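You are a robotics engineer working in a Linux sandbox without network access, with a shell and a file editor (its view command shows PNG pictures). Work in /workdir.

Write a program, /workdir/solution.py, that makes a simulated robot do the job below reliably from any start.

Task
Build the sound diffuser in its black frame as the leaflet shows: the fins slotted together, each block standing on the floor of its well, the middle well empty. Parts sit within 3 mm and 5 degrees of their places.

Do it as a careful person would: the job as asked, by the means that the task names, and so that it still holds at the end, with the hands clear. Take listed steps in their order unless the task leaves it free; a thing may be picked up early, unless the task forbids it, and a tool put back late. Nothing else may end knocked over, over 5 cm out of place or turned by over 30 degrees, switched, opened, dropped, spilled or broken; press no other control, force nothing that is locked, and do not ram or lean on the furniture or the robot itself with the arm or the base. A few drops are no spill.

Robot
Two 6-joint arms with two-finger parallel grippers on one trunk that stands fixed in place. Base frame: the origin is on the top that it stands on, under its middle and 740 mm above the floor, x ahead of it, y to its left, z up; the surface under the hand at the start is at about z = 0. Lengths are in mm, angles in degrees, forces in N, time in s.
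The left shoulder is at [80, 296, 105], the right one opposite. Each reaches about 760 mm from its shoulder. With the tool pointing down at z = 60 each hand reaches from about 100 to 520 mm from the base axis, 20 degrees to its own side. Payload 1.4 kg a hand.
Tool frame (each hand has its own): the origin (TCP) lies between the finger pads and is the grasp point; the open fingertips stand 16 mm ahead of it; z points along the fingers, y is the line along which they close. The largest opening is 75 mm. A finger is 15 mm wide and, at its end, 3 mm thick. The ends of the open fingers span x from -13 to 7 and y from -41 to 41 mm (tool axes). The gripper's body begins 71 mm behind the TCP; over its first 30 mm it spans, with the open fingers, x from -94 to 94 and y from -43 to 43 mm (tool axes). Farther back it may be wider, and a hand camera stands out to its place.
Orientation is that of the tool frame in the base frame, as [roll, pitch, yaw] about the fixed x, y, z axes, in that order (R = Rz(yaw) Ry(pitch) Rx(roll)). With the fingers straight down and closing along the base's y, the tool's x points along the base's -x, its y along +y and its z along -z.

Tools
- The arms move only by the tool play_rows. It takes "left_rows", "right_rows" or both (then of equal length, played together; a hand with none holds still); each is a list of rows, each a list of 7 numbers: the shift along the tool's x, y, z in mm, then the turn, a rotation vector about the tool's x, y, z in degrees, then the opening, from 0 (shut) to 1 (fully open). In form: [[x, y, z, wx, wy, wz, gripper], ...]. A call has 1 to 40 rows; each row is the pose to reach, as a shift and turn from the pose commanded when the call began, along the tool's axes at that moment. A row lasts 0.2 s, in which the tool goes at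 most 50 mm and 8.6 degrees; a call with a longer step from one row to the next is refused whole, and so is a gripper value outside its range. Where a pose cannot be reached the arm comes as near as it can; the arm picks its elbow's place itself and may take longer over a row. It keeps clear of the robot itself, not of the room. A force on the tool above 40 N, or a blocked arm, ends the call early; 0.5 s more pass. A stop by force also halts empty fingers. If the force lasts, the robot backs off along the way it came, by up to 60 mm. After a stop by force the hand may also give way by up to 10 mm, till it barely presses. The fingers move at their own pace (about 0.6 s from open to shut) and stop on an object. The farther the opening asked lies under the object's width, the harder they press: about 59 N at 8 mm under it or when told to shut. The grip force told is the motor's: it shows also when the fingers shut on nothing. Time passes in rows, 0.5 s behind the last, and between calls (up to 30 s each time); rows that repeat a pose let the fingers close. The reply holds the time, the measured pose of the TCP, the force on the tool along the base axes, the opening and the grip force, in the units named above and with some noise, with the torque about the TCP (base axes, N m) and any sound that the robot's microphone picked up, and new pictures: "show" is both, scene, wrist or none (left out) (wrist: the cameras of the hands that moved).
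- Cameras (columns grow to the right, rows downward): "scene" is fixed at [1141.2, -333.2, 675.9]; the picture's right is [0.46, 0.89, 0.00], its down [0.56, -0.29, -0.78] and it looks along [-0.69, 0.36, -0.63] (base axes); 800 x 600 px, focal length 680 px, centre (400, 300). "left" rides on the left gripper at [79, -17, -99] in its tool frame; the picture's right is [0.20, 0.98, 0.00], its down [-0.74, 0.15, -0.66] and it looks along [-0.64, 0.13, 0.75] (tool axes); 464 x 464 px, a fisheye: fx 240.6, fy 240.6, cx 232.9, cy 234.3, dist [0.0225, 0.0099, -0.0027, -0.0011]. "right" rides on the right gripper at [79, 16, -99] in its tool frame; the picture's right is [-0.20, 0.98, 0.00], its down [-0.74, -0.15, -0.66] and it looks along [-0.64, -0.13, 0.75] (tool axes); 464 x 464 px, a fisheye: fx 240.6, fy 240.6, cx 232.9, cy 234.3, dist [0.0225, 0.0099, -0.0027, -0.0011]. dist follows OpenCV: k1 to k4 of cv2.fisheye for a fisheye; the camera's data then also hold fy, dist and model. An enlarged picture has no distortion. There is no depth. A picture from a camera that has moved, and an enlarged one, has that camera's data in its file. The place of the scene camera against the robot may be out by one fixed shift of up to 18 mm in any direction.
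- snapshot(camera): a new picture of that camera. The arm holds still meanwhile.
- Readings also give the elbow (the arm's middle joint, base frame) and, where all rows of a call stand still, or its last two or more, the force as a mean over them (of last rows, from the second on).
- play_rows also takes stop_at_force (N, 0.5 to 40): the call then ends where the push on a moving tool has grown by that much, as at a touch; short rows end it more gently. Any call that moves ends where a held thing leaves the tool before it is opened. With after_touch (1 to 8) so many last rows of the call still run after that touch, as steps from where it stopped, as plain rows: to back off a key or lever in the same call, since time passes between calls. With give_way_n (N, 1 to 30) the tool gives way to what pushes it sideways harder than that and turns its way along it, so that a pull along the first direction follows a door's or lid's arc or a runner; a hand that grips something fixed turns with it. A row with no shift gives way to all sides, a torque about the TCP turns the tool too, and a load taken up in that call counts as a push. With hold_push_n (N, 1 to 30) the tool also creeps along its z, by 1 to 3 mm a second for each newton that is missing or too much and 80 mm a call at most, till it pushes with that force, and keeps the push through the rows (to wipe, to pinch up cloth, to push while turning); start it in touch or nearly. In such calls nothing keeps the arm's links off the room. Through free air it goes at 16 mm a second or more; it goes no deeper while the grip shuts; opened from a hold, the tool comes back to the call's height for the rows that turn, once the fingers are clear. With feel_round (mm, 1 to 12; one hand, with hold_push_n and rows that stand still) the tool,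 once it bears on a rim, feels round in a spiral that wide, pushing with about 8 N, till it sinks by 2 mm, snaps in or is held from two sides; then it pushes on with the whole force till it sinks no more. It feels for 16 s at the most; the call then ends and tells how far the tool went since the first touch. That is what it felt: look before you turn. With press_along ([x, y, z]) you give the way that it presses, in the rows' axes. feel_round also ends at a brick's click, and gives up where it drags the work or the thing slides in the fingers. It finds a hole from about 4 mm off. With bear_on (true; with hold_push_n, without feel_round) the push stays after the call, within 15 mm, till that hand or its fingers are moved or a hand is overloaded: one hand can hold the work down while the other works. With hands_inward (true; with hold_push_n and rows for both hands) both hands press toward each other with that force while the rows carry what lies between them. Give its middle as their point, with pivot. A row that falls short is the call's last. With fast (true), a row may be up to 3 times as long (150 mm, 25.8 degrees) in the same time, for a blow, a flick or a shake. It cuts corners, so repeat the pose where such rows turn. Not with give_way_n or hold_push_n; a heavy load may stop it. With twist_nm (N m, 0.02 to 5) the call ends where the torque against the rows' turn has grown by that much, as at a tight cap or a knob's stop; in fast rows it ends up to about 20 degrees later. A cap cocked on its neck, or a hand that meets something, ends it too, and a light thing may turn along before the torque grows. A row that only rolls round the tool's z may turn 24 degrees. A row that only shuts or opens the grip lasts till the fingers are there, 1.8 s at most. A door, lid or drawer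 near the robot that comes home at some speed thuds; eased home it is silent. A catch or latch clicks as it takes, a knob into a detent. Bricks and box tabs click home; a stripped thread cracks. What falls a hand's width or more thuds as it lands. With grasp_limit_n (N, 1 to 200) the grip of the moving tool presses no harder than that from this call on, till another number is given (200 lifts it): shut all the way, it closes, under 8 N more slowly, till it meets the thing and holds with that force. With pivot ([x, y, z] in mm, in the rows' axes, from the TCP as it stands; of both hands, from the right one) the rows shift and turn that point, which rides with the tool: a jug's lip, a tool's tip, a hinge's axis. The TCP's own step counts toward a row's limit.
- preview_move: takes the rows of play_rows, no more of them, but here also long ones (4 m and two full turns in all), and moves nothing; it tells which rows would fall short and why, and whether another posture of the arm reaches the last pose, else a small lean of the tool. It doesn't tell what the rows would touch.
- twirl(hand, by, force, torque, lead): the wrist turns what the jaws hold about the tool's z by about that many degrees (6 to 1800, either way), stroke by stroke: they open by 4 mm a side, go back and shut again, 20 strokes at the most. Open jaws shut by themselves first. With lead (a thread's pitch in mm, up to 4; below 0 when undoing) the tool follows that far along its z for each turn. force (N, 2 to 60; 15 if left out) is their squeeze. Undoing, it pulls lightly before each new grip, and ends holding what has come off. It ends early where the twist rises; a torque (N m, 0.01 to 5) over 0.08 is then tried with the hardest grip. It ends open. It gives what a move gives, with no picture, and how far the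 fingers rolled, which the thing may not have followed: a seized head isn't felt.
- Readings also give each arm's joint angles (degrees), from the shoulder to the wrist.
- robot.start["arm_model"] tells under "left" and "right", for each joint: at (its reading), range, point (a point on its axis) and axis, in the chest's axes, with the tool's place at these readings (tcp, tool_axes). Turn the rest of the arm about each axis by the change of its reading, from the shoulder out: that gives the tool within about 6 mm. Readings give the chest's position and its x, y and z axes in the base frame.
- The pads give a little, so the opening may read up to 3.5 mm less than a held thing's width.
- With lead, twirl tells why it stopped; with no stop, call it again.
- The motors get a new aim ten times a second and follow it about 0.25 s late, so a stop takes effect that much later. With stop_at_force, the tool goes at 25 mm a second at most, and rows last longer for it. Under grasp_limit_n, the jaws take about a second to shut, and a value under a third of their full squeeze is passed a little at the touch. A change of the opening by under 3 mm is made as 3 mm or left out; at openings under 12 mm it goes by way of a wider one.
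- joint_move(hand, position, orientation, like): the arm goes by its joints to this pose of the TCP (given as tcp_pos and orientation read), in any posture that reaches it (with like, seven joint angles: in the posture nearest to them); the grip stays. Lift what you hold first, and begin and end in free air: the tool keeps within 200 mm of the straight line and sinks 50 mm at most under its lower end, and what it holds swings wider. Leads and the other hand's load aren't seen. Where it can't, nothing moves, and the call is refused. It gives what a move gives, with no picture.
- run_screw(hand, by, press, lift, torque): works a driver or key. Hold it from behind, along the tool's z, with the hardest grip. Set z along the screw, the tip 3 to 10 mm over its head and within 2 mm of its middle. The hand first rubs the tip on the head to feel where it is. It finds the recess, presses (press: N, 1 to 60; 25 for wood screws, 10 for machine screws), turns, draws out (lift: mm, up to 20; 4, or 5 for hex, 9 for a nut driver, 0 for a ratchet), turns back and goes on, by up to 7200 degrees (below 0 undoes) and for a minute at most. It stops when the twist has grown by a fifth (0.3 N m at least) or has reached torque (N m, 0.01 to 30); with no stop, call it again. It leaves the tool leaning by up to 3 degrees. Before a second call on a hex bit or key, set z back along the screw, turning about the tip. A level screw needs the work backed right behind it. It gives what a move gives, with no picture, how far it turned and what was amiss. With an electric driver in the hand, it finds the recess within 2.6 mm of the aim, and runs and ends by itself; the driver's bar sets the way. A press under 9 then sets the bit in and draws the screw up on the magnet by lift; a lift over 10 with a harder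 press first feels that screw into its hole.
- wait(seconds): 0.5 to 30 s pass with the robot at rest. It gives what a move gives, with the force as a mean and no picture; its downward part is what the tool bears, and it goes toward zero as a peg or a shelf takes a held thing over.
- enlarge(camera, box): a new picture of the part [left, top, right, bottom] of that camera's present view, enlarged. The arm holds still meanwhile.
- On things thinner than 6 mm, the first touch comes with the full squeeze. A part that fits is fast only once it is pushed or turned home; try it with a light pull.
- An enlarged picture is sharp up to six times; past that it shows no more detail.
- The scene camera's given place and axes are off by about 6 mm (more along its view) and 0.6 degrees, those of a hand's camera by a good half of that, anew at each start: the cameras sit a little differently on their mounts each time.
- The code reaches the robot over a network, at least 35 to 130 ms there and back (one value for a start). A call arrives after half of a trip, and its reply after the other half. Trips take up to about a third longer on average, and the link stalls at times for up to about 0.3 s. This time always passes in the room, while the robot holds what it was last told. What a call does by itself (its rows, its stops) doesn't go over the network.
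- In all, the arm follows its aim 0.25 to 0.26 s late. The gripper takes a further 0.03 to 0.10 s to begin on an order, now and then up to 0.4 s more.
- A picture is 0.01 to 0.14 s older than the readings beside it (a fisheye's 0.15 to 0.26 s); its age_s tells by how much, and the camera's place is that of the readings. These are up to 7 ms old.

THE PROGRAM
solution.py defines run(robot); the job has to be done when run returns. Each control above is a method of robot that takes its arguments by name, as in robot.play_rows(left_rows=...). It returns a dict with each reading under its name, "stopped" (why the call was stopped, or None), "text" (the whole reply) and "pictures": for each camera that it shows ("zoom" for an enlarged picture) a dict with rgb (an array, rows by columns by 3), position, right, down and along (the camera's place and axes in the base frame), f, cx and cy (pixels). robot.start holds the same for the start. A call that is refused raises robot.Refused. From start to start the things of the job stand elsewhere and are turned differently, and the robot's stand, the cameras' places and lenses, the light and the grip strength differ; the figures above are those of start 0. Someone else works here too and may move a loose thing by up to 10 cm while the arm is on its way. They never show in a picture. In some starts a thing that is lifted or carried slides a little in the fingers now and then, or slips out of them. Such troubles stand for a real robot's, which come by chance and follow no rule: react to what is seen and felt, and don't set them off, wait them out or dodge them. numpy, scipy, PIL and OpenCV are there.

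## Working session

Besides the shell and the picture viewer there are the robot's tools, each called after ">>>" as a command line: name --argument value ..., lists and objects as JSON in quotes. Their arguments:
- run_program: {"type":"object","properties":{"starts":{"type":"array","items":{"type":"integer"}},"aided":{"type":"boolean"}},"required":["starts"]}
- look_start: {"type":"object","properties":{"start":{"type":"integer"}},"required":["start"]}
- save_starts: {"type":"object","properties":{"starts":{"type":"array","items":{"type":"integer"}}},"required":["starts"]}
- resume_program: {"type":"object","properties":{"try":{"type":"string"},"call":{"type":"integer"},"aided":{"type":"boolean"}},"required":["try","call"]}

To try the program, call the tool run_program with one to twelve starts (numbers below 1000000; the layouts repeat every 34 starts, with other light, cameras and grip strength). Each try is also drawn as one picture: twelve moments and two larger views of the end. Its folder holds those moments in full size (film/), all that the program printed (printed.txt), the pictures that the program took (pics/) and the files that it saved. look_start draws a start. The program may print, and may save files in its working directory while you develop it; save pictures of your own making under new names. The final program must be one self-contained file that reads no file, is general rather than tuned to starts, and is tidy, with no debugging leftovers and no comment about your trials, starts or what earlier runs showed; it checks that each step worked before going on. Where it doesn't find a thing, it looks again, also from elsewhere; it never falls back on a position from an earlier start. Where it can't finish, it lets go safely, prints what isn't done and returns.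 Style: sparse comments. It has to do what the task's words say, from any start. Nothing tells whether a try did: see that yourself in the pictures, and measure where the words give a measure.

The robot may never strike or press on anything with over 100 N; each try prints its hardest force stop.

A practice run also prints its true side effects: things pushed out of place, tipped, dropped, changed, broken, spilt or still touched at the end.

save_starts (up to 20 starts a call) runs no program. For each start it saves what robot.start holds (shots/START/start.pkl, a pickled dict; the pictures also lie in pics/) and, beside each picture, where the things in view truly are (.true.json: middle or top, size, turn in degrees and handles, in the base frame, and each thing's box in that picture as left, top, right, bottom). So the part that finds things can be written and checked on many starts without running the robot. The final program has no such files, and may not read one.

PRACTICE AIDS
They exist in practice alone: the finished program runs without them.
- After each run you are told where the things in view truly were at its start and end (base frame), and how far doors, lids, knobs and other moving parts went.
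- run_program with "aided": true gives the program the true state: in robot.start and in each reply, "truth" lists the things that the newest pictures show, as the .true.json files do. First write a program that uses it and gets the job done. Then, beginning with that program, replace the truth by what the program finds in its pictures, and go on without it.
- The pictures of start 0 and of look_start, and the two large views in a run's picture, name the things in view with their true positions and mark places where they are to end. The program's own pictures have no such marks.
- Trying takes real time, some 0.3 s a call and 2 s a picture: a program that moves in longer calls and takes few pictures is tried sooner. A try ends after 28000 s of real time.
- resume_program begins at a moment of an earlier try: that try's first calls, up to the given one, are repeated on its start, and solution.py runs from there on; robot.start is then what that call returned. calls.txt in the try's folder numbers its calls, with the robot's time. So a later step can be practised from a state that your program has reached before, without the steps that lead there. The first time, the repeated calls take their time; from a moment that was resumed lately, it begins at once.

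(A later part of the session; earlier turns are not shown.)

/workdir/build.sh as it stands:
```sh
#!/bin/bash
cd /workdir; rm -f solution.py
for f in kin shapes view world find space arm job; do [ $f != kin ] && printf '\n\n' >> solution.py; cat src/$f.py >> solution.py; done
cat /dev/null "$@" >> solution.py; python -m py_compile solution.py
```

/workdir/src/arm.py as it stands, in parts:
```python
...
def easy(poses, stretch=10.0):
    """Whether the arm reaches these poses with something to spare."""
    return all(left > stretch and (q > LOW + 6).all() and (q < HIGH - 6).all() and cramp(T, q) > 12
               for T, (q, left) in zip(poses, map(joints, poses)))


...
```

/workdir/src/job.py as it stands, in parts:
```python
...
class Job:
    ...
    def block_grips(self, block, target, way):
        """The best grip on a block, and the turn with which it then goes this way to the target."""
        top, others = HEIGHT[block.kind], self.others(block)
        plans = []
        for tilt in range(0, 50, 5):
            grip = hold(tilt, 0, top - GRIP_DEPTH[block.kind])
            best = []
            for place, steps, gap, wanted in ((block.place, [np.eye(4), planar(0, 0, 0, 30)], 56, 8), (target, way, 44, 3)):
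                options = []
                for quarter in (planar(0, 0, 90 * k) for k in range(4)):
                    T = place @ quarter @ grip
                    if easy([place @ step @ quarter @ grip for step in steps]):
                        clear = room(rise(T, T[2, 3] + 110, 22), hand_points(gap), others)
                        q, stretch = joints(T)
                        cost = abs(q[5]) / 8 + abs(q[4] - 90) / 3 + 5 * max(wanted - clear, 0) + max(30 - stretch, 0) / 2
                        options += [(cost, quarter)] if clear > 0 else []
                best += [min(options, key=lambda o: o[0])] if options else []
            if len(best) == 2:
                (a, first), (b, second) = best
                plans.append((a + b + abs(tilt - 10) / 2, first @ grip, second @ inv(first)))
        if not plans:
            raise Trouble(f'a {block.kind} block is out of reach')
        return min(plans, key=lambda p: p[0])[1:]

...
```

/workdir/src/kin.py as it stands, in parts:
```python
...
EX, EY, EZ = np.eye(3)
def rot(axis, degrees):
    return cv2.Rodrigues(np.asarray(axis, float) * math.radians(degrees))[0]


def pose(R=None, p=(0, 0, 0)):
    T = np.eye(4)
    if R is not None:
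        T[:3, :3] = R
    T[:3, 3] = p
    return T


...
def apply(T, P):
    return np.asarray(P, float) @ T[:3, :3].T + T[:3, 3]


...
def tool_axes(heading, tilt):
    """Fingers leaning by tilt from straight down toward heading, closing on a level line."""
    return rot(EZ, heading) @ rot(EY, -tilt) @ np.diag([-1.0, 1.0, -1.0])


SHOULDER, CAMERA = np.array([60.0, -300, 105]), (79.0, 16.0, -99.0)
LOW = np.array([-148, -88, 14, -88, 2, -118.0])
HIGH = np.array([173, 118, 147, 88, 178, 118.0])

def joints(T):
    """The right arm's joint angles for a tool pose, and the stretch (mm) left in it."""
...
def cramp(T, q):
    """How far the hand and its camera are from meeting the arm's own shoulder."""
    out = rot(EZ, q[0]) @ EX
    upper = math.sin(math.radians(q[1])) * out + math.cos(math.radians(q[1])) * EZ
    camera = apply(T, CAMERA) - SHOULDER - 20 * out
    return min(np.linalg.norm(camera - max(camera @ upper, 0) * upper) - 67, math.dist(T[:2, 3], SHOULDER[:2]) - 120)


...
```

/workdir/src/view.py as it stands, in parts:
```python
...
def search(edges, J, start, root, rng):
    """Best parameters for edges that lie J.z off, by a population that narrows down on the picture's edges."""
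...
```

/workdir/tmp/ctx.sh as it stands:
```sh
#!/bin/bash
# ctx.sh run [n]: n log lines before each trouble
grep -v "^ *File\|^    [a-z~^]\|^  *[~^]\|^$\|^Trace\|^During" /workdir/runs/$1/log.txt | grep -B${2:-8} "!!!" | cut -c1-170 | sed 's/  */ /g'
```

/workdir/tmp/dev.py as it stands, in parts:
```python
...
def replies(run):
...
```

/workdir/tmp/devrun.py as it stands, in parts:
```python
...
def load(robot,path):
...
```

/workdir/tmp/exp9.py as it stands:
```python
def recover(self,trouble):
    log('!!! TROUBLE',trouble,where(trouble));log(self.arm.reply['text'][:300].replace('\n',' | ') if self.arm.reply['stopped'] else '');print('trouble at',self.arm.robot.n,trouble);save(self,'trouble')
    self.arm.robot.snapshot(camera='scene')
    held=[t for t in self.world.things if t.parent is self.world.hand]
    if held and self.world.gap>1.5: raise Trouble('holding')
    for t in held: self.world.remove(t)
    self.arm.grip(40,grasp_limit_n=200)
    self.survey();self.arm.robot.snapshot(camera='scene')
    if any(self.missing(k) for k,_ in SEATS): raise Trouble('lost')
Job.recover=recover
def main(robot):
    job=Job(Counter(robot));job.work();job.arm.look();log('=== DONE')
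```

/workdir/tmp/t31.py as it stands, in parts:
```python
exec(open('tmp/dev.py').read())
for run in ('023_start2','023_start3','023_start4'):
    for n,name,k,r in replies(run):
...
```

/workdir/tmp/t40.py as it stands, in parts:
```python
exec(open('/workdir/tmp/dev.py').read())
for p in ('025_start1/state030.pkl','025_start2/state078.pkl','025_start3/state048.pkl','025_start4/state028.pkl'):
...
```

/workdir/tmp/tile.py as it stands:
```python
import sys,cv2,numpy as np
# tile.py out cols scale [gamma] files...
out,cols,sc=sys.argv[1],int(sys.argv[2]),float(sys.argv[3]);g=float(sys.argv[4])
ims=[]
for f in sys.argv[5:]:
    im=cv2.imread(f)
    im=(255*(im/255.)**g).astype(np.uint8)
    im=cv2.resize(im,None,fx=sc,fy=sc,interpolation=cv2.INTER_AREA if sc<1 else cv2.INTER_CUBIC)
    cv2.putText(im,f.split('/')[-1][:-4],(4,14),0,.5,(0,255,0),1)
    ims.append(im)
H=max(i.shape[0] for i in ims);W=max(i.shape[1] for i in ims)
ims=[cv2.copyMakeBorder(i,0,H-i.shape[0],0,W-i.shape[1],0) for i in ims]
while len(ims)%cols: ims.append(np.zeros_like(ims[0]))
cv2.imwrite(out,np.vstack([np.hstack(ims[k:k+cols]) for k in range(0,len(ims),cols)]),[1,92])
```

```bash
cd /workdir && cat tmp/exp11.py; ls runs/024_start1; head -c 1500 runs/024_start1/log.txt; python - <<'E'
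exec(open('/workdir/tmp/dev.py').read())
for run in ('023_start1','023_start2','023_start3','023_start4'):
  try:
    for n,name,k,r in replies(run):
        if 'out of reach' in r['text'] or r.get('stopped'): print(run,n,r['text'][:400].replace('\n',' | '))
  except Exception as e: print(e)
E
```

```text
import re
def main(robot):
    job=Job(Counter(robot));park_left(job.arm.robot);arm=job.arm;arm.lift(80);arm.anchor();out=[]
    start=chain(arm.aim)[0]
    for az in (0,45,80):
      for z in (40,90,150,230):
        for tilt in (-10,5,20,35):
            for roll in (0,-50,50,95):
                if az and (roll in(50,95) and tilt!=5): continue
                P=[pose(tool_axes(az,tilt)@rot(EZ,roll),(60+r*math.cos(math.radians(az)),-300+r*math.sin(math.radians(az)),z)) for r in range(300,100,-6)]
                P=[T for T in P if margin(T)>0]
                if len(P)<3: continue
                try: r=robot.preview_move(right_rows=rows_for(start,P,75))
                except robot.Refused as e: log('refused',e);continue
                out.append((az,z,tilt,roll,P,r['text']))
    pickle.dump(out,open('prev.pkl','wb'))
calls.txt
film
film.png
log.txt
pics
prev.pkl
printed.txt
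replies.pkl
solution.py
     fit hand q0.43 n99 [ 4.28  3.61 -2.97] [ 0.15 -0.04 -0.08]
#1 t3 play_rows 0  F [-0.4 -1.1 -0.6] gap 74.9 0.1 
#2 t5 play_rows 7  F [4.3 0.2 0.7] gap 74.9 0.2 
     line to [ 390.88 -294.95  201.57] miss [-0.92  0.12  0.91] [0.04 0.16 0.07]
#3 t6 joint_move 0 [('hand', 'right'), ('position', [393.8, -295.4, 210.5]), ('orientation', [179.2, 16.40000000000001, 179.8])] F [ 1.8 -0.7  2.2] gap 74.9 0.1 
real 42.82321047782898 cpu 1.08042851
023_start2 25 t: 54.7 | left_tcp_pos: [359.5, 319.9, 398.6] | left_orientation: [-180.0, 54.8, -179.7] | left_ft_force: [-1.6, -1.2, -2.1] | left_ft_torque: [0.01, -0.01, 0.05] | left_finger_gap: 75.0 | left_gripper_force: 0.1 | left_joint angles: [-5.8, -7.6, 0.0, 56.4, 76.5, 85.5, -3.2] | left_elbow: [44.9, 298.1, 367.0] | right_tcp_pos: [188.2, -289.3, 137.5] | right_orientation: [-178.6, 29.3, -173.4] | right_ft_force: [2.3, 0.8
023_start2 27 t: 57.0 | left_tcp_pos: [359.5, 320.0, 398.7] | left_orientation: [-180.0, 54.8, -179.7] | left_ft_force: [-0.4, -0.7, -1.3] | left_ft_torque: [0.0, 0.01, 0.05] | left_finger_gap: 75.0 | left_gripper_force: 0.0 | left_joint angles: [-5.8, -7.6, 0.0, 56.4, 76.5, 85.5, -3.2] | left_elbow: [44.9, 298.1, 367.0] | right_tcp_pos: [188.2, -289.8, 134.8] | right_orientation: [-178.7, 28.8, -173.7] | right_ft_force: [0.8, 1.4, 
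023_start2 30 t: 61.0 | left_tcp_pos: [359.5, 320.0, 398.7] | left_orientation: [-180.0, 54.8, -179.7] | left_ft_force: [0.3, -0.6, -1.4] | left_ft_torque: [-0.01, -0.01, 0.03] | left_finger_gap: 75.0 | left_gripper_force: 0.0 | left_joint angles: [-5.8, -7.6, 0.0, 56.4, 76.5, 85.5, -3.2] | left_elbow: [44.9, 298.1, 367.0] | right_tcp_pos: [261.8, -264.5, 275.4] | right_orientation: [178.8, 26.8, -178.0] | right_ft_force: [-1.9, -0.
023_start2 32 t: 62.7 | left_tcp_pos: [359.6, 320.0, 398.8] | left_orientation: [-180.0, 54.8, -179.7] | left_ft_force: [-0.9, -0.5, -1.7] | left_ft_torque: [0.01, 0.01, 0.06] | left_finger_gap: 75.0 | left_gripper_force: 0.0 | left_joint angles: [-5.8, -7.6, 0.0, 56.4, 76.5, 85.5, -3.2] | left_elbow: [44.9, 298.1, 367.0] | right_tcp_pos: [262.2, -265.6, 275.9] | right_orientation: [178.8, 26.9, -178.2] | right_ft_force: [-1.3, 0.9,
023_start3 15 t: 32.3 | left_tcp_pos: [357.4, 319.8, 397.6] | left_orientation: [-179.7, 54.4, -179.5] | left_ft_force: [-1.1, -0.3, -1.5] | left_ft_torque: [-0.04, 0.06, 0.05] | left_finger_gap: 75.0 | left_gripper_force: 0.0 | left_joint angles: [-5.9, -7.8, 0.0, 56.4, 77.1, 85.4, -3.1] | left_elbow: [43.9, 297.8, 367.0] | right_tcp_pos: [239.6, -343.5, 86.2] | right_orientation: [-179.4, 22.2, 167.7] | right_ft_force: [2.8, 0.0, 
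023_start3 17 t: 35.0 | left_tcp_pos: [357.4, 319.9, 397.7] | left_orientation: [-179.7, 54.4, -179.5] | left_ft_force: [-1.1, -1.5, -2.1] | left_ft_torque: [0.02, 0.06, 0.06] | left_finger_gap: 75.0 | left_gripper_force: 0.1 | left_joint angles: [-5.9, -7.7, 0.0, 56.4, 77.1, 85.4, -3.1] | left_elbow: [43.9, 297.8, 367.0] | right_tcp_pos: [248.9, -335.2, 73.6] | right_orientation: [-179.2, 22.3, 171.1] | right_ft_force: [2.3, 0.8, 1
023_start3 20 t: 43.5 | left_tcp_pos: [357.5, 319.6, 397.9] | left_orientation: [-179.7, 54.5, -179.5] | left_ft_force: [-0.9, -0.8, -1.0] | left_ft_torque: [0.0, 0.07, 0.09] | left_finger_gap: 75.0 | left_gripper_force: 0.1 | left_joint angles: [-5.9, -7.7, 0.0, 56.4, 77.0, 85.4, -3.1] | left_elbow: [45.0, 298.0, 367.0] | right_tcp_pos: [377.4, 68.2, 175.9] | right_orientation: [177.9, 23.8, -157.2] | right_ft_force: [-2.3, -4.0, -
023_start3 22 t: 45.1 | left_tcp_pos: [357.6, 319.6, 398.0] | left_orientation: [-179.7, 54.5, -179.5] | left_ft_force: [-0.8, -1.1, -1.6] | left_ft_torque: [-0.02, 0.06, 0.06] | left_finger_gap: 75.0 | left_gripper_force: 0.1 | left_joint angles: [-5.9, -7.7, 0.0, 56.4, 77.0, 85.4, -3.1] | left_elbow: [45.0, 298.0, 367.0] | right_tcp_pos: [377.3, 67.4, 185.6] | right_orientation: [177.8, 24.8, -156.3] | right_ft_force: [-2.2, -3.3,
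023_start4 17 t: 37.9 | left_tcp_pos: [357.0, 320.5, 399.5] | left_orientation: [-179.9, 54.5, -179.7] | left_ft_force: [-1.0, -0.6, -1.1] | left_ft_torque: [-0.01, 0.02, 0.02] | left_finger_gap: 75.0 | left_gripper_force: 0.0 | left_joint angles: [-6.1, -7.4, 0.0, 55.5, 77.6, 85.2, -3.4] | left_elbow: [46.0, 297.8, 367.0] | right_tcp_pos: [213.1, -355.0, 94.1] | right_orientation: [179.8, 18.8, 158.5] | right_ft_force: [-0.6, -1.1,
```

```bash
cd /workdir && python - <<'E'
exec(open('/workdir/tmp/dev.py').read())
out=pickle.load(open('runs/024_start1/prev.pkl','rb'))
print(len(out));print(out[0][5][:900])
import re
rows=[]
for az,z,tilt,roll,P,text in out:
    m=re.search(r'row[s]? (\d+)',text)
    k=int(m.group(1)) if m else None
    if k and k<=len(P):
        T=P[k-1];q,_=joints(T)
        print(az,z,tilt,roll,'row',k,q.round(0),'cramp',round(cramp(T,q)))
    else:
        T=P[-1];q,_=joints(T);print(az,z,tilt,roll,'all ok',q.round(0),round(cramp(T,q)))
E
```

```text
116
right hand would fall short: row 29, 30, 31, 32, 33, 34 (row 29: the arm would meet the robot's body; short by 4.0 mm and 0.0 degrees; no clear posture reaches the last pose from here; it does with the tool turned by [-30.0, 0.0, 5.0] degrees about the base axes)
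0 40 -10 0 row 29 [  0.  -8. 134.  63.  90.   0.] cramp -8
0 40 -10 -50 all ok [ 12. -18. 142.  67.  88. -38.] -18
0 40 -10 50 all ok [-12. -18. 142.  67.  92.  38.] -18
0 40 -10 95 row 32 [-17. -23. 143.  70.  93.  78.] cramp -6
0 40 5 0 row 24 [  0. -17. 138.  54.  90.   0.] cramp -5
0 40 5 -50 row 33 [ 15. -34. 147.  62.  91. -35.] cramp -12
0 40 5 50 row 33 [-15. -34. 147.  62.  89.  35.] cramp -12
0 40 5 95 row 29 [-21. -35. 149.  62.  88.  74.] cramp 12
0 40 20 0 row 18 [  0. -24. 143.  41.  90.   0.] cramp 5
0 40 20 -50 row 27 [ 17. -42. 152.  51.  96. -34.] cramp -2
0 40 20 50 row 30 [-19. -48. 153.  56.  83.  32.] cramp 6
0 40 20 95 row 27 [-28. -49. 156.  56.  81.  69.] cramp 24
0 40 35 0 row 17 [  0. -39. 154.  30.  90.   0.] cramp 4
0 40 35 -50 row 23 [ 19. -53. 159.  41. 101. -34.] cramp 6
0 40 35 50 row 29 [-29. -65. 160.  54.  74.  25.] cramp 12
0 40 35 95 row 26 [-40. -65. 164.  53.  68.  60.] cramp 30
0 90 -10 0 all ok [  0. -18. 130.  78.  90.   0.] -18
0 90 -10 -50 all ok [ 12. -21. 132.  79.  88. -38.] -18
0 90 -10 50 all ok [-12. -21. 132.  79.  92.  38.] -18
0 90 -10 95 row 33 [-18. -27. 134.  83.  93.  77.] cramp -12
0 90 5 0 row 31 [  0. -29. 134.  71.  90.   0.] cramp -16
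0 90 5 -50 row 34 [ 16. -37. 137.  75.  91. -34.] cramp -18
0 90 5 50 row 34 [-16. -37. 137.  75.  89.  34.] cramp -18
0 90 5 95 row 31 [-23. -39. 139.  76.  88.  72.] cramp 0
0 90 20 0 row 23 [  0. -33. 136.  57.  90.   0.] cramp -4
0 90 20 -50 row 32 [ 22. -50. 142.  69.  97. -29.] cramp -6
0 90 20 50 row 32 [-22. -50. 142.  69.  83.  29.] cramp -6
0 90 20 95 row 28 [-29. -50. 144.  68.  80.  67.] cramp 18
0 90 35 0 row 17 [  0. -40. 143.  42.  90.   0.] cramp 1
0 90 35 -50 row 28 [ 27. -60. 148.  60. 105. -27.] cramp -6
0 90 35 50 row 29 [-29. -61. 148.  62.  74.  25.] cramp 12
0 90 35 95 row 25 [-37. -61. 152.  60.  70.  63.] cramp 36
0 150 5 0 all ok [  0. -32. 121.  86.  90.   0.] -18
0 150 5 -50 all ok [ 16. -34. 122.  87.  91. -34.] -18
0 150 5 50 all ok [-16. -34. 122.  87.  89.  34.] -18
0 150 5 95 all ok [-22. -35. 123.  87.  88.  73.] 6
0 150 20 0 all ok [  0. -46. 126.  80.  90.   0.] -18
0 150 20 -50 all ok [ 25. -47. 127.  82.  98. -26.] -18
0 150 20 50 all ok [-25. -47. 127.  82.  82.  26.] -18
0 150 20 95 all ok [-47. -51. 130.  87.  76.  50.] -18
0 150 35 0 all ok [  0. -61. 131.  75.  90.   0.] -18
0 150 35 -50 all ok [ 49. -58. 132.  81. 115.  -7.] -18
0 150 35 50 all ok [-49. -58. 132.  81.  65.   7.] -18
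0 150 35 95 all ok [-71. -56. 136.  88.  57.  28.] -6
0 230 20 0 all ok [  0. -27. 100.  88.  90.   0.] 36
0 230 20 -50 all ok [ 14. -28. 102.  87.  95. -36.] 42
0 230 20 50 all ok [-14. -28. 102.  87.  85.  36.] 42
0 230 20 95 all ok [-21. -32. 106.  88.  83.  75.] 54
0 230 35 0 all ok [  0. -50. 109.  85.  90.   0.] -18
0 230 35 -50 all ok [ 35. -47. 111.  86. 109. -20.] 0
0 230 35 50 all ok [-35. -47. 111.  86.  71.  20.] 0
0 230 35 95 all ok [-48. -48. 115.  87.  65.  53.] 18
45 40 -10 0 row 29 [ 45.  -8. 134.  63.  90.   0.] cramp -8
45 40 -10 -50 row 32 [ 56. -15. 139.  66.  88. -39.] cramp -6
45 40 5 0 row 24 [ 45. -17. 138.  54.  90.   0.] cramp -5
45 40 5 -50 row 30 [ 59. -29. 145.  59.  91. -36.] cramp 3
45 40 5 50 row 33 [ 30. -34. 147.  62.  89.  35.] cramp -12
45 40 5 95 row 29 [ 24. -35. 149.  62.  88.  74.] cramp 12
45 40 20 0 row 18 [ 45. -24. 143.  41.  90.   0.] cramp 5
45 40 20 -50 row 27 [ 62. -42. 152.  51.  96. -34.] cramp -2
45 40 35 0 row 17 [ 45. -39. 154.  30.  90.   0.] cramp 4
45 40 35 -50 row 23 [ 64. -53. 159.  41. 101. -34.] cramp 6
45 90 -10 0 all ok [ 45. -18. 130.  78.  90.   0.] -18
45 90 -10 -50 all ok [ 57. -21. 132.  79.  88. -38.] -18
45 90 5 0 row 31 [ 45. -29. 134.  71.  90.   0.] cramp -16
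45 90 5 -50 row 34 [ 61. -37. 137.  75.  91. -34.] cramp -18
45 90 5 50 row 34 [ 29. -37. 137.  75.  89.  34.] cramp -18
45 90 5 95 row 32 [ 20. -41. 139.  77.  88.  70.] cramp -6
45 90 20 0 row 23 [ 45. -33. 136.  57.  90.   0.] cramp -4
45 90 20 -50 row 32 [ 67. -50. 142.  69.  97. -29.] cramp -6
45 90 35 0 row 17 [ 45. -40. 143.  42.  90.   0.] cramp 1
45 90 35 -50 row 28 [ 72. -60. 148.  60. 105. -27.] cramp -6
45 150 5 0 all ok [ 45. -32. 121.  86.  90.   0.] -18
45 150 5 -50 all ok [ 61. -34. 122.  87.  91. -34.] -18
45 150 5 50 all ok [ 29. -34. 122.  87.  89.  34.] -18
45 150 5 95 all ok [ 23. -35. 123.  87.  88.  73.] 6
45 150 20 0 all ok [ 45. -46. 126.  80.  90.   0.] -18
45 150 20 -50 all ok [ 70. -47. 127.  82.  98. -26.] -18
45 150 35 0 all ok [ 45. -61. 131.  75.  90.   0.] -18
45 150 35 -50 row 34 [ 94. -58. 132.  81. 115.  -7.] cramp -18
45 230 20 0 all ok [ 45. -27. 100.  88.  90.   0.] 36
45 230 20 -50 all ok [ 59. -28. 102.  87.  95. -36.] 42
45 230 35 0 all ok [ 45. -50. 109.  85.  90.   0.] -18
45 230 35 -50 all ok [ 80. -47. 111.  86. 109. -20.] 0
80 40 -10 0 row 29 [ 80.  -8. 134.  63.  90.  -0.] cramp -8
80 40 -10 -50 row 1 [ 85.  25.  96.  69.  89. -45.] cramp 137
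80 40 5 0 row 24 [ 80. -17. 138.  54.  90.   0.] cramp -5
80 40 5 -50 row 1 [ 86.  11. 112.  52.  91. -44.] cramp 140
80 40 5 50 row 29 [ 67. -28. 144.  58.  89.  37.] cramp 12
80 40 5 95 row 25 [ 62. -29. 146.  58.  88.  77.] cramp 36
80 40 20 0 row 19 [ 80. -25. 144.  42.  90.   0.] cramp -1
80 40 20 -50 row 1 [ 87.  -2. 127.  35.  92. -43.] cramp 127
80 40 35 0 row 17 [ 80. -39. 154.  30.  90.  -0.] cramp 4
80 40 35 -50 row 1 [ 88. -13. 142.  16.  95. -43.] cramp 114
80 90 -10 0 all ok [ 80. -18. 130.  78.  90.  -0.] -18
80 90 -10 -50 row 6 [ 86.  16.  96.  78.  89. -44.] cramp 114
80 90 5 0 row 31 [ 80. -29. 134.  71.  90.   0.] cramp -16
80 90 5 -50 row 5 [ 87.   3. 109.  63.  91. -43.] cramp 120
80 90 5 50 row 34 [ 64. -37. 137.  75.  89.  34.] cramp -18
80 90 5 95 row 31 [ 57. -39. 139.  76.  88.  72.] cramp 0
80 90 20 0 row 24 [ 80. -35. 137.  58.  90.   0.] cramp -8
80 90 20 -50 row 2 [ 87.  -6. 119.  47.  92. -43.] cramp 126
80 90 35 0 row 17 [ 80. -40. 143.  42.  90.  -0.] cramp 1
80 90 35 -50 row 1 [ 88. -17. 133.  29.  95. -43.] cramp 115
80 150 5 0 all ok [ 80. -32. 121.  86.  90.   0.] -18
80 150 5 -50 all ok [ 96. -34. 122.  87.  91. -34.] -18
80 150 5 50 all ok [ 64. -34. 122.  87.  89.  34.] -18
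80 150 5 95 all ok [ 58. -35. 123.  87.  88.  73.] 6
80 150 20 0 all ok [ 80. -46. 126.  80.  90.   0.] -18
80 150 20 -50 all ok [105. -47. 127.  82.  98. -26.] -18
80 150 35 0 all ok [ 80. -61. 131.  75.  90.  -0.] -18
80 150 35 -50 all ok [129. -58. 132.  81. 115.  -7.] -18
80 230 20 0 all ok [ 80. -27. 100.  88.  90.   0.] 36
80 230 20 -50 all ok [ 94. -28. 102.  87.  95. -36.] 42
80 230 35 0 all ok [ 80. -50. 109.  85.  90.  -0.] -18
80 230 35 -50 all ok [115. -47. 111.  86. 109. -20.] 0
```

```bash
cd /workdir && python - <<'E'
exec(open('/workdir/tmp/dev.py').read())
out=pickle.load(open('runs/024_start1/prev.pkl','rb'))
import re
bad=[];good=[]
for az,z,tilt,roll,P,text in out:
    if az==80: continue
    m=re.search(r'row[s]? (\d+)',text)
    k=int(m.group(1)) if m else len(P)+1
    good+=P[:k-1]
    if k<=len(P): bad.append(P[k-1])
for pt in ((0,0,0),(-44,0,-60),(-44,0,-110),(-20,0,-90),(0,0,-90),(0,0,-120),(-44,0,-166)):
    f=lambda T: math.dist(apply(T,pt)[:2],SHOULDER[:2])
    B=[f(T) for T in bad if cramp(T,joints(T)[0])>-3]
    print(pt,np.round(sorted(B)[::-1][:14]), np.mean([f(T)<max(B) and cramp(T,joints(T)[0])>0 for T in good]))
E
```

```text
(0, 0, 0) [204. 204. 204. 204. 198. 198. 168. 168. 156. 150. 144. 144. 144. 138.] 0.3546273546273546
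(-44, 0, -60) [219. 219. 206. 206. 206. 206. 160. 160. 154. 154. 153. 136. 131. 131.] 0.3914823914823915
(-44, 0, -110) [202. 202. 177. 177. 177. 177. 148. 137. 137. 132. 132. 126. 126. 120.] 0.3656838656838657
(-20, 0, -90) [186. 186. 169. 169. 169. 169. 132. 128. 128. 126. 126. 124. 124. 113.] 0.337018837018837
(0, 0, -90) [167. 167. 152. 152. 152. 152. 124. 124. 118. 116. 116. 113. 113. 113.] 0.29484029484029484
(0, 0, -120) [157. 157. 135. 135. 135. 135. 122. 122. 116. 110. 103. 103. 103.  99.] 0.27559377559377557
(-44, 0, -166) [183. 183. 145. 145. 145. 145. 144. 122. 122. 119. 119. 111. 102. 102.] 0.34111384111384113
```

```bash
cd /workdir && python - <<'E'
import re
p='src/kin.py';s=open(p).read()
s=s.replace("HIGH = np.array([173, 118, 147, 88, 178, 118.0])","HIGH = np.array([173, 118, 170, 88, 178, 118.0])")
s=s.replace("""    return min(np.linalg.norm(camera - max(camera @ upper, 0) * upper) - 67, math.dist(T[:2, 3], SHOULDER[:2]) - 120)""",
"""    radius = math.dist(T[:2, 3], SHOULDER[:2])
    return min(np.linalg.norm(camera - max(camera @ upper, 0) * upper) - 67, radius - 120, max(3 * (145 - q[2]), radius - 190))""")
open(p,'w').write(s)
E
./build.sh tmp/devrun.py tmp/exp9.py
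```

```text
(no output)
```

>>> run_program --starts '[1,2,3,4]'

```text
start 1: the program ran to its end; ended at 168 s after 92 calls; force stops 0; side effects: none; picture: runs/026_start1/film.png
truly, at the start (base frame, mm): diffuser frame middle [513.0, -19.0, 18.0], turned -5.0 degrees; long fin middle [760.0, 37.0, 22.0], turned 0.0 degrees; long fin middle [760.0, 75.0, 22.0], turned 0.0 degrees; short fin middle [760.0, -115.0, 22.0], turned 0.0 degrees; short fin middle [760.0, -77.0, 22.0], turned 0.0 degrees; short fin middle [760.0, -39.0, 22.0], turned 0.0 degrees; short fin middle [760.0, -1.0, 22.0], turned 0.0 degrees; maple diffuser block middle [310.0, -174.0, 25.0], turned 34.0 degrees; maple diffuser block middle [245.0, -181.0, 25.0], turned 0.0 degrees; maple diffuser block middle [173.0, -186.0, 25.0], turned 22.0 degrees; maple diffuser block middle [324.0, -103.0, 25.0], turned 17.0 degrees; bamboo diffuser block middle [273.0, -44.0, 34.0], turned -5.0 degrees; bamboo diffuser block middle [270.0, 88.0, 34.0], turned -35.0 degrees; bamboo diffuser block middle [123.0, -122.0, 34.0], turned -20.0 degrees; padauk diffuser block middle [338.0, 21.0, 43.0], turned -2.0 degrees; padauk diffuser block middle [280.0, 20.0, 43.0], turned -1.0 degrees
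truly, at the end (base frame, mm): diffuser frame middle [477.0, -216.0, 18.0], turned -9.0 degrees; long fin middle [480.0, -195.0, 35.0], turned -9.0 degrees; long fin middle [759.0, 75.0, 22.0], turned 0.0 degrees; short fin middle [760.0, -115.0, 22.0], turned 0.0 degrees; short fin middle [760.0, -77.0, 22.0], turned 0.0 degrees; short fin middle [760.0, -39.0, 22.0], turned 0.0 degrees; short fin middle [760.0, -1.0, 22.0], turned 0.0 degrees; maple diffuser block middle [310.0, -174.0, 25.0], turned 34.0 degrees; maple diffuser block middle [245.0, -181.0, 25.0], turned 0.0 degrees; maple diffuser block middle [173.0, -186.0, 25.0], turned 22.0 degrees; maple diffuser block middle [324.0, -103.0, 25.0], turned 17.0 degrees; bamboo diffuser block middle [273.0, -44.0, 34.0], turned -5.0 degrees; bamboo diffuser block middle [270.0, 88.0, 34.0], turned -35.0 degrees; bamboo diffuser block middle [123.0, -122.0, 34.0], turned -20.0 degrees; padauk diffuser block middle [338.0, 21.0, 43.0], turned -2.0 degrees; padauk diffuser block middle [280.0, 20.0, 43.0], turned -1.0 degrees
trouble at 49 stopped in row 6 (right hand): the held thing left the tool; the commanded pose is now the measured one
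trouble at 65 stopped in row 6 (right hand): the held thing left the tool; the commanded pose is now the measured one
trouble at 81 stopped in row 7 (right hand): the held thing left the tool; the commanded pose is now the measured one
END Trouble('gave up') run:1384 main:1422 work:1309

start 2: the program ran to its end; ended at 220 s after 114 calls; force stops 0; side effects: none; picture: runs/026_start2/film.png
truly, at the start (base frame, mm): diffuser frame middle [499.0, -57.0, 18.0], turned -24.0 degrees; long fin middle [760.0, 37.0, 22.0], turned 0.0 degrees; long fin middle [760.0, 75.0, 22.0], turned 0.0 degrees; short fin middle [760.0, -115.0, 22.0], turned 0.0 degrees; short fin middle [760.0, -77.0, 22.0], turned 0.0 degrees; short fin middle [760.0, -39.0, 22.0], turned 0.0 degrees; short fin middle [760.0, -1.0, 22.0], turned 0.0 degrees; maple diffuser block middle [386.0, -212.0, 25.0], turned 22.0 degrees; maple diffuser block middle [267.0, -203.0, 25.0], turned -11.0 degrees; maple diffuser block middle [220.0, -137.0, 25.0], turned -14.0 degrees; maple diffuser block middle [329.0, -20.0, 25.0], turned 14.0 degrees; bamboo diffuser block middle [270.0, -52.0, 34.0], turned 0.0 degrees; bamboo diffuser block middle [184.0, -17.0, 34.0], turned 18.0 degrees; bamboo diffuser block middle [127.0, -152.0, 34.0], turned -20.0 degrees; padauk diffuser block middle [319.0, 42.0, 43.0], turned 7.0 degrees; padauk diffuser block middle [253.0, 28.0, 43.0], turned 4.0 degrees
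truly, at the end (base frame, mm): diffuser frame middle [476.0, -214.0, 18.0], turned -12.0 degrees; long fin middle [480.0, -194.0, 35.0], turned -12.0 degrees; long fin middle [677.0, 74.0, 13.0], turned -5.0 degrees; short fin middle [760.0, -115.0, 22.0], turned 0.0 degrees; short fin middle [760.0, -77.0, 22.0], turned 0.0 degrees; short fin middle [760.0, -39.0, 22.0], turned 0.0 degrees; short fin middle [760.0, -1.0, 22.0], turned 0.0 degrees; maple diffuser block middle [310.0, -132.0, 25.0], turned 34.0 degrees; maple diffuser block middle [267.0, -203.0, 25.0], turned -11.0 degrees; maple diffuser block middle [220.0, -137.0, 25.0], turned -14.0 degrees; maple diffuser block middle [329.0, -20.0, 25.0], turned 14.0 degrees; bamboo diffuser block middle [270.0, -52.0, 34.0], turned 0.0 degrees; bamboo diffuser block middle [184.0, -17.0, 34.0], turned 18.0 degrees; bamboo diffuser block middle [127.0, -152.0, 34.0], turned -20.0 degrees; padauk diffuser block middle [319.0, 42.0, 43.0], turned 7.0 degrees; padauk diffuser block middle [253.0, 28.0, 43.0], turned 4.0 degrees
trouble at 69 stopped in row 12 (right hand): the held thing left the tool; the commanded pose is now the measured one
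trouble at 90 the fingers missed a fin
trouble at 103 a fin is not where it was
END Trouble('gave up') run:1384 main:1422 work:1309

start 3: the program ran to its end; ended at 406 s after 213 calls; force stops 0; side effects: none; picture: runs/026_start3/film.png
truly, at the start (base frame, mm): diffuser frame middle [515.0, -78.0, 18.0], turned -8.0 degrees; long fin middle [760.0, 37.0, 22.0], turned 0.0 degrees; long fin middle [760.0, 75.0, 22.0], turned 0.0 degrees; short fin middle [760.0, -115.0, 22.0], turned 0.0 degrees; short fin middle [760.0, -77.0, 22.0], turned 0.0 degrees; short fin middle [760.0, -39.0, 22.0], turned 0.0 degrees; short fin middle [760.0, -1.0, 22.0], turned 0.0 degrees; maple diffuser block middle [345.0, -199.0, 25.0], turned 19.0 degrees; maple diffuser block middle [262.0, -204.0, 25.0], turned 14.0 degrees; maple diffuser block middle [331.0, -140.0, 25.0], turned -1.0 degrees; maple diffuser block middle [350.0, -75.0, 25.0], turned 10.0 degrees; bamboo diffuser block middle [268.0, -27.0, 34.0], turned -3.0 degrees; bamboo diffuser block middle [210.0, -44.0, 34.0], turned 0.0 degrees; bamboo diffuser block middle [106.0, -127.0, 34.0], turned 29.0 degrees; padauk diffuser block middle [327.0, 48.0, 43.0], turned -7.0 degrees; padauk diffuser block middle [259.0, 54.0, 43.0], turned -10.0 degrees
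truly, at the end (base frame, mm): diffuser frame middle [484.0, -216.0, 18.0], turned -11.0 degrees; long fin middle [487.0, -196.0, 35.0], turned -11.0 degrees; long fin middle [480.0, -236.0, 35.0], turned -11.0 degrees; short fin middle [544.0, -228.0, 35.0], turned 79.0 degrees; short fin middle [504.0, -220.0, 35.0], turned 79.0 degrees; short fin middle [464.0, -212.0, 35.0], turned 79.0 degrees; short fin middle [610.0, 6.0, 2.0], turned -16.0 degrees; maple diffuser block middle [204.0, -136.0, 25.0], turned 51.0 degrees; maple diffuser block middle [262.0, -204.0, 25.0], turned 14.0 degrees; maple diffuser block middle [331.0, -140.0, 25.0], turned -1.0 degrees; maple diffuser block middle [350.0, -75.0, 25.0], turned 10.0 degrees; bamboo diffuser block middle [268.0, -27.0, 34.0], turned -3.0 degrees; bamboo diffuser block middle [210.0, -44.0, 34.0], turned 0.0 degrees; bamboo diffuser block middle [106.0, -127.0, 34.0], turned 29.0 degrees; padauk diffuser block middle [327.0, 48.0, 43.0], turned -7.0 degrees; padauk diffuser block middle [259.0, 54.0, 43.0], turned -10.0 degrees
trouble at 176 the fingers missed a fin
trouble at 189 a fin is not where it was
trouble at 202 a fin is not where it was
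END Trouble('gave up') run:1384 main:1422 work:1309

start 4: the program ran to its end; ended at 407 s after 214 calls; force stops 0; side effects: df maple2 is still touched; picture: runs/026_start4/film.png
truly, at the start (base frame, mm): diffuser frame middle [490.0, -86.0, 18.0], turned 8.0 degrees; long fin middle [760.0, 37.0, 22.0], turned 0.0 degrees; long fin middle [760.0, 75.0, 22.0], turned 0.0 degrees; short fin middle [760.0, -115.0, 22.0], turned 0.0 degrees; short fin middle [760.0, -77.0, 22.0], turned 0.0 degrees; short fin middle [760.0, -39.0, 22.0], turned 0.0 degrees; short fin middle [760.0, -1.0, 22.0], turned 0.0 degrees; maple diffuser block middle [330.0, -97.0, 25.0], turned 4.0 degrees; maple diffuser block middle [247.0, -199.0, 25.0], turned 0.0 degrees; maple diffuser block middle [180.0, -110.0, 25.0], turned 36.0 degrees; maple diffuser block middle [315.0, -156.0, 25.0], turned 10.0 degrees; bamboo diffuser block middle [270.0, -53.0, 34.0], turned 13.0 degrees; bamboo diffuser block middle [193.0, -23.0, 34.0], turned -33.0 degrees; bamboo diffuser block middle [104.0, -90.0, 34.0], turned 14.0 degrees; padauk diffuser block middle [385.0, 40.0, 43.0], turned 4.0 degrees; padauk diffuser block middle [265.0, 30.0, 43.0], turned -31.0 degrees
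truly, at the end (base frame, mm): diffuser frame middle [481.0, -218.0, 18.0], turned -11.0 degrees; long fin middle [485.0, -198.0, 35.0], turned -11.0 degrees; long fin middle [477.0, -238.0, 35.0], turned -11.0 degrees; short fin middle [542.0, -230.0, 35.0], turned 79.0 degrees; short fin middle [501.0, -222.0, 35.0], turned 79.0 degrees; short fin middle [461.0, -214.0, 35.0], turned 79.0 degrees; short fin middle [421.0, -206.0, 35.0], turned 79.0 degrees; maple diffuser block middle [330.0, -97.0, 25.0], turned 4.0 degrees; maple diffuser block middle [549.0, -234.0, 98.0], turned -10.0 degrees; maple diffuser block middle [180.0, -110.0, 25.0], turned 36.0 degrees; maple diffuser block middle [315.0, -156.0, 25.0], turned 10.0 degrees; bamboo diffuser block middle [270.0, -53.0, 34.0], turned 13.0 degrees; bamboo diffuser block middle [193.0, -23.0, 34.0], turned -33.0 degrees; bamboo diffuser block middle [104.0, -90.0, 34.0], turned 14.0 degrees; padauk diffuser block middle [151.0, 133.0, 43.0], turned 79.0 degrees; padauk diffuser block middle [265.0, 30.0, 43.0], turned -31.0 degrees
trouble at 213 a maple block does not go in
END Trouble('holding') run:1384 main:1422 work:1307 recover:1415
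```

```bash
cd /workdir && tmp/ctx.sh 026_start1 16 | head -60; echo; tmp/ctx.sh 026_start2 22 | head -30
```

```text
 REL near [-0.23 0.13 -0.03] far [-0.23 0.36 0.97] roll 0.08
#42 t79 play_rows 1 F [-2.7 0.1 0.1] gap 3.0 58.8 
 line to [ 491.29 -193.43 53.83] miss [-0.31 0.27 1.78] [-0.02 -0.06 0.05]
#43 t80 play_rows 1 F [-4. -0.1 0. ] gap 15.8 0.1 
#44 t81 play_rows 3 F [-7.4 -1.6 -2.9] gap 15.8 0.0 
 line to [ 490.88 -193.29 95.41] miss [-0.4 -0.03 -1.07] [-0.05 0.23 -0.01]
=== saved 44 in
=== fill long [ 0. -20.5]
#45 t84 play_rows 13 F [ 1.3 -0.7 -0.4] gap 24.1 0.1 
#46 look at [645.61 70.89 62.31]
 fit rack q0.44 n304 [ 0.1 0.03 -0.25] [ 0.05 -0.1 -0.28]
 fit long q0.53 n25 [0.03 0.18 0.02] [ 0.06 -0.01 -0.05]
#47 t87 play_rows 8 F [-8.5 -4.8 0.4] gap 24.1 0.0 
 line to [666.33 73.65 38.26] miss [-1.06 1.34 1.32] [0.02 0.06 0.3 ]
#48 t90 play_rows 1 [('grasp_limit_n', 8)] F [-1.4 -1.2 1.1] gap 5.9 4.9 
#49 t92 play_rows 18 F [0.9 1.3 0.5] gap 0.0 24.8 stopped in row 6 (right hand): the held thing left the tool; the commanded pose is now the measured one
!!! TROUBLE stopped in row 6 (right hand): the held thing left the tool; the commanded pose is now the measured one take_fin:1176 line:1357 line:895 run:881 play:866
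--
 fit walnut q0.00 n0 [0. 0. 0.] [0. 0. 0.]
 fit walnut q0.00 n0 [0. 0. 0.] [0. 0. 0.]
 fit bamboo q0.00 n0 [0. 0. 0.] [0. 0. 0.]
 fit walnut q0.00 n0 [0. 0. 0.] [0. 0. 0.]
 fit walnut q0.00 n0 [0. 0. 0.] [0. 0. 0.]
=== survey [('short', 4), ('maple', 4), ('walnut', 4), ('bamboo', 3), ('padauk', 3), ('long', 2), ('frame', 1), ('rack', 1), ('leaflet', 1)] [ 0. -0.02 -1.98 -2.95 0. 
=== saved 59 survey
=== fill long [ 0. -20.5]
#61 t114 play_rows 16 F [-8.9 -7.8 -0.5] gap 24.1 0.1 
#62 look at [645.9 70.89 62.32]
 fit rack q0.44 n309 [ 0.87 -0.17 -0.13] [ 0.08 -0.12 0.09]
 fit long q0.49 n27 [ 0.3 -0.1 0.1] [0.09 0.04 0.08]
#63 t117 play_rows 8 F [-7.6 -4.7 -0.4] gap 24.1 0.0 
 line to [666.59 73.14 38.26] miss [-1.88 2.99 1.98] [-0.09 -0.13 0.05]
#64 t119 play_rows 1 [('grasp_limit_n', 8)] F [ 0.3 -0.8 3.1] gap 5.3 9.1 
#65 t121 play_rows 18 F [ 0.4 0.8 -0.1] gap 0.0 37.5 stopped in row 6 (right hand): the held thing left the tool; the commanded pose is now the measured one
!!! TROUBLE stopped in row 6 (right hand): the held thing left the tool; the commanded pose is now the measured one take_fin:1176 line:1357 line:895 run:881 play:866
--
 fit padauk q0.00 n0 [0. 0. 0.] [0. 0. 0.]
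 fit walnut q0.00 n0 [0. 0. 0.] [0. 0. 0.]
 fit walnut q0.00 n0 [0. 0. 0.] [0. 0. 0.]
 fit walnut q0.00 n0 [0. 0. 0.] [0. 0. 0.]
 fit walnut q0.00 n0 [0. 0. 0.] [0. 0. 0.]
=== survey [('short', 4), ('maple', 4), ('walnut', 4), ('bamboo', 3), ('padauk', 3), ('long', 2), ('frame', 1), ('rack', 1), ('leaflet', 1)] [ 0. 0.03 -1.89 -3.05 0.0
=== saved 75 survey
=== fill long [ 0. -20.5]
#77 t143 play_rows 17 F [ 0.2 -0.5 -1. ] gap 24.1 0.0 
#78 look at [646.62 71.42 62.29]
 fit rack q0.44 n305 [0.06 0.06 0.03] [-0.03 -0.13 -0.2 ]
 fit long q0.49 n28 [-0.13 0.2 0.02] [ 0.05 -0.01 -0.04]
#79 t146 play_rows 8 F [-8.9 -5.2 -0.2] gap 24.1 0.0 
 line to [666.53 73.27 38.26] miss [-2.25 1.47 1.02] [-0.2 0.02 -0.03]
#80 t148 play_rows 1 [('grasp_limit_n', 8)] F [-1.2 0.1 -0.3] gap 4.3 39.1 
#81 t150 play_rows 18 F [-0.2 -0.3 -0.4] gap 0.0 42.5 stopped in row 7 (right hand): the held thing left the tool; the commanded pose is now the measured one
!!! TROUBLE stopped in row 7 (right hand): the held thing left the tool; the commanded pose is now the measured one take_fin:1176 line:1357 line:895 run:881 play:866
--
 fit maple q0.65 n18 [-0.36 -0.36 -0.1 ] [-0.05 0.4 0.26]
 fit maple q0.69 n21 [-1.17 0.14 -0.22] [-0.11 0.47 0.1 ]
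 fit maple q0.00 n0 [0. 0. 0.] [0. 0. 0.]
 fit maple q0.00 n0 [0. 0. 0.] [0. 0. 0.]
 fit bamboo q0.00 n0 [0. 0. 0.] [0. 0. 0.]
 fit bamboo q0.00 n0 [0. 0. 0.] [0. 0. 0.]

 REL near [-0.54 0.37 -1.12] far [-0.55 0.36 0.86] roll 0.11
#61 look at [ 479.76 -190.6 56.27]
 fit frame q0.55 n548 [-0.32 0.63 -0.64] [0.1 0.15 0. ]
 fit frame q0.55 n546 [-0.31 0.63 -0.64] [0.08 0.15 0.01]
 fit long q0.66 n158 [-0.15 0.09 0.14] [0.14 0.22 0.06]
 fit long q0.66 n157 [-0.59 0.16 0.01] [ 0.22 0.86 -0.03]
 REL near [-0.42 -0.22 -0.27] far [-0.42 -0.23 1.17] roll 0.06
#62 t122 play_rows 1 F [-8. -1.7 -2.7] gap 2.9 56.2 
 line to [ 480.4 -190.65 56.38] miss [-0.22 0.08 2.09] [-0.05 -0.08 0.02]
#63 t124 play_rows 1 F [-1.1 0.2 0.3] gap 15.8 0.0 
#64 t125 play_rows 3 F [-7.3 -1.3 -3.2] gap 15.8 0.0 
 line to [ 480.29 -190.58 98.78] miss [ 0.52 -0.22 -2.04] [0.1 0.1 0.18]
=== saved 64 in
=== fill long [ 0. -20.5]
#65 t128 play_rows 13 F [0.9 2.1 0. ] gap 24.0 0.1 
#66 look at [633.08 73.13 65.51]
 fit rack q0.47 n309 [ 0.34 -0.64 -0.36] [ 0.06 -0.1 -0.02]
 fit long q0.56 n22 [-0.23 -0.02 0. ] [ 0.03 -0.02 0.02]
#67 t132 play_rows 8 F [-7. -4.2 -0.9] gap 24.0 0.0 
 line to [652. 75.33 38.76] miss [-0.2 1.69 3.65] [ 0.31 -0.51 -0.1 ]
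#68 t134 play_rows 1 [('grasp_limit_n', 8)] F [-4.1 -2.7 1. ] gap 4.4 8.5 
#69 t138 play_rows 16 F [-0.2 -0.1 0. ] gap 0.0 42.9 stopped in row 12 (right hand): the held thing left the tool; the commanded pose is now the measured one
!!! TROUBLE stopped in row 12 (right hand): the held thing left the tool; the commanded pose is now the measured one take_fin:1176 line:1357 line:895 run:881 play:866
--
 fit walnut q0.00 n0 [0. 0. 0.] [0. 0. 0.]
=== survey [('short', 4), ('maple', 4), ('walnut', 4), ('bamboo', 3), ('padauk', 3), ('long', 2), ('frame', 1), ('rack', 1), ('leaflet', 1)] [ 0. 0.37 -1.06 -0.73 -1. 
=== saved 79 survey
=== fill long [ 0. -20.5]
#81 t160 play_rows 17 F [6.1 4.7 1.8] gap 24.0 0.0 
#82 look at [635.69 74.07 67.19]
```

```bash
cd /workdir && cat > tmp/t41.py <<'E'
exec(open('/workdir/tmp/dev.py').read())
for name,end in (('long75',(655,75)),('long37',(655,37)),('s-1',(696,-1)),('s-39',(696,-39)),('s-77',(696,-77))):
  for depth,low in ((9,8),(12,10)):
    corner=np.array([end[0]+depth,end[1],39-low]);res=[]
    for roll in (0,3,6):
        for skew,tilt in itertools.product(range(0,40,1),range(66,50,-1)):
            R=rot(EX,roll)@tool_axes(skew,tilt);T=pose(R,corner-16*R[:,2])
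            if apply(T,CAMERA)[2]>22 and easy([T],12): res.append((roll,skew,tilt));break
    print(name,depth,low,res)
E
python tmp/t41.py; ls runs/026_start1/film | head -20; python tmp/tile.py /tmp/a.png 2 0.7 1.0 runs/026_start1/v046.jpg runs/026_start2/v066.jpg
```

```text
long75 9 8 [(0, 26, 59), (3, 22, 58), (6, 15, 58)]
long75 12 10 []
long37 9 8 [(0, 4, 59), (3, 1, 59), (6, 0, 59)]
long37 12 10 [(0, 7, 58), (3, 4, 58), (6, 0, 59)]
s-1 9 8 [(0, 19, 59), (3, 17, 58), (6, 7, 59)]
s-1 12 10 []
s-39 9 8 [(0, 0, 59), (3, 0, 59), (6, 0, 59)]
s-39 12 10 [(0, 4, 58), (3, 1, 58), (6, 0, 59)]
s-77 9 8 [(0, 0, 59), (3, 0, 59), (6, 0, 59)]
s-77 12 10 [(0, 0, 58), (3, 0, 58), (6, 0, 59)]
00_0s.png
01_18s.png
02_32s.png
03_52s.png
04_73s.png
05_84s.png
06_97s.png
07_109s.png
08_121s.png
09_139s.png
10_150s.png
11_168s.png
```

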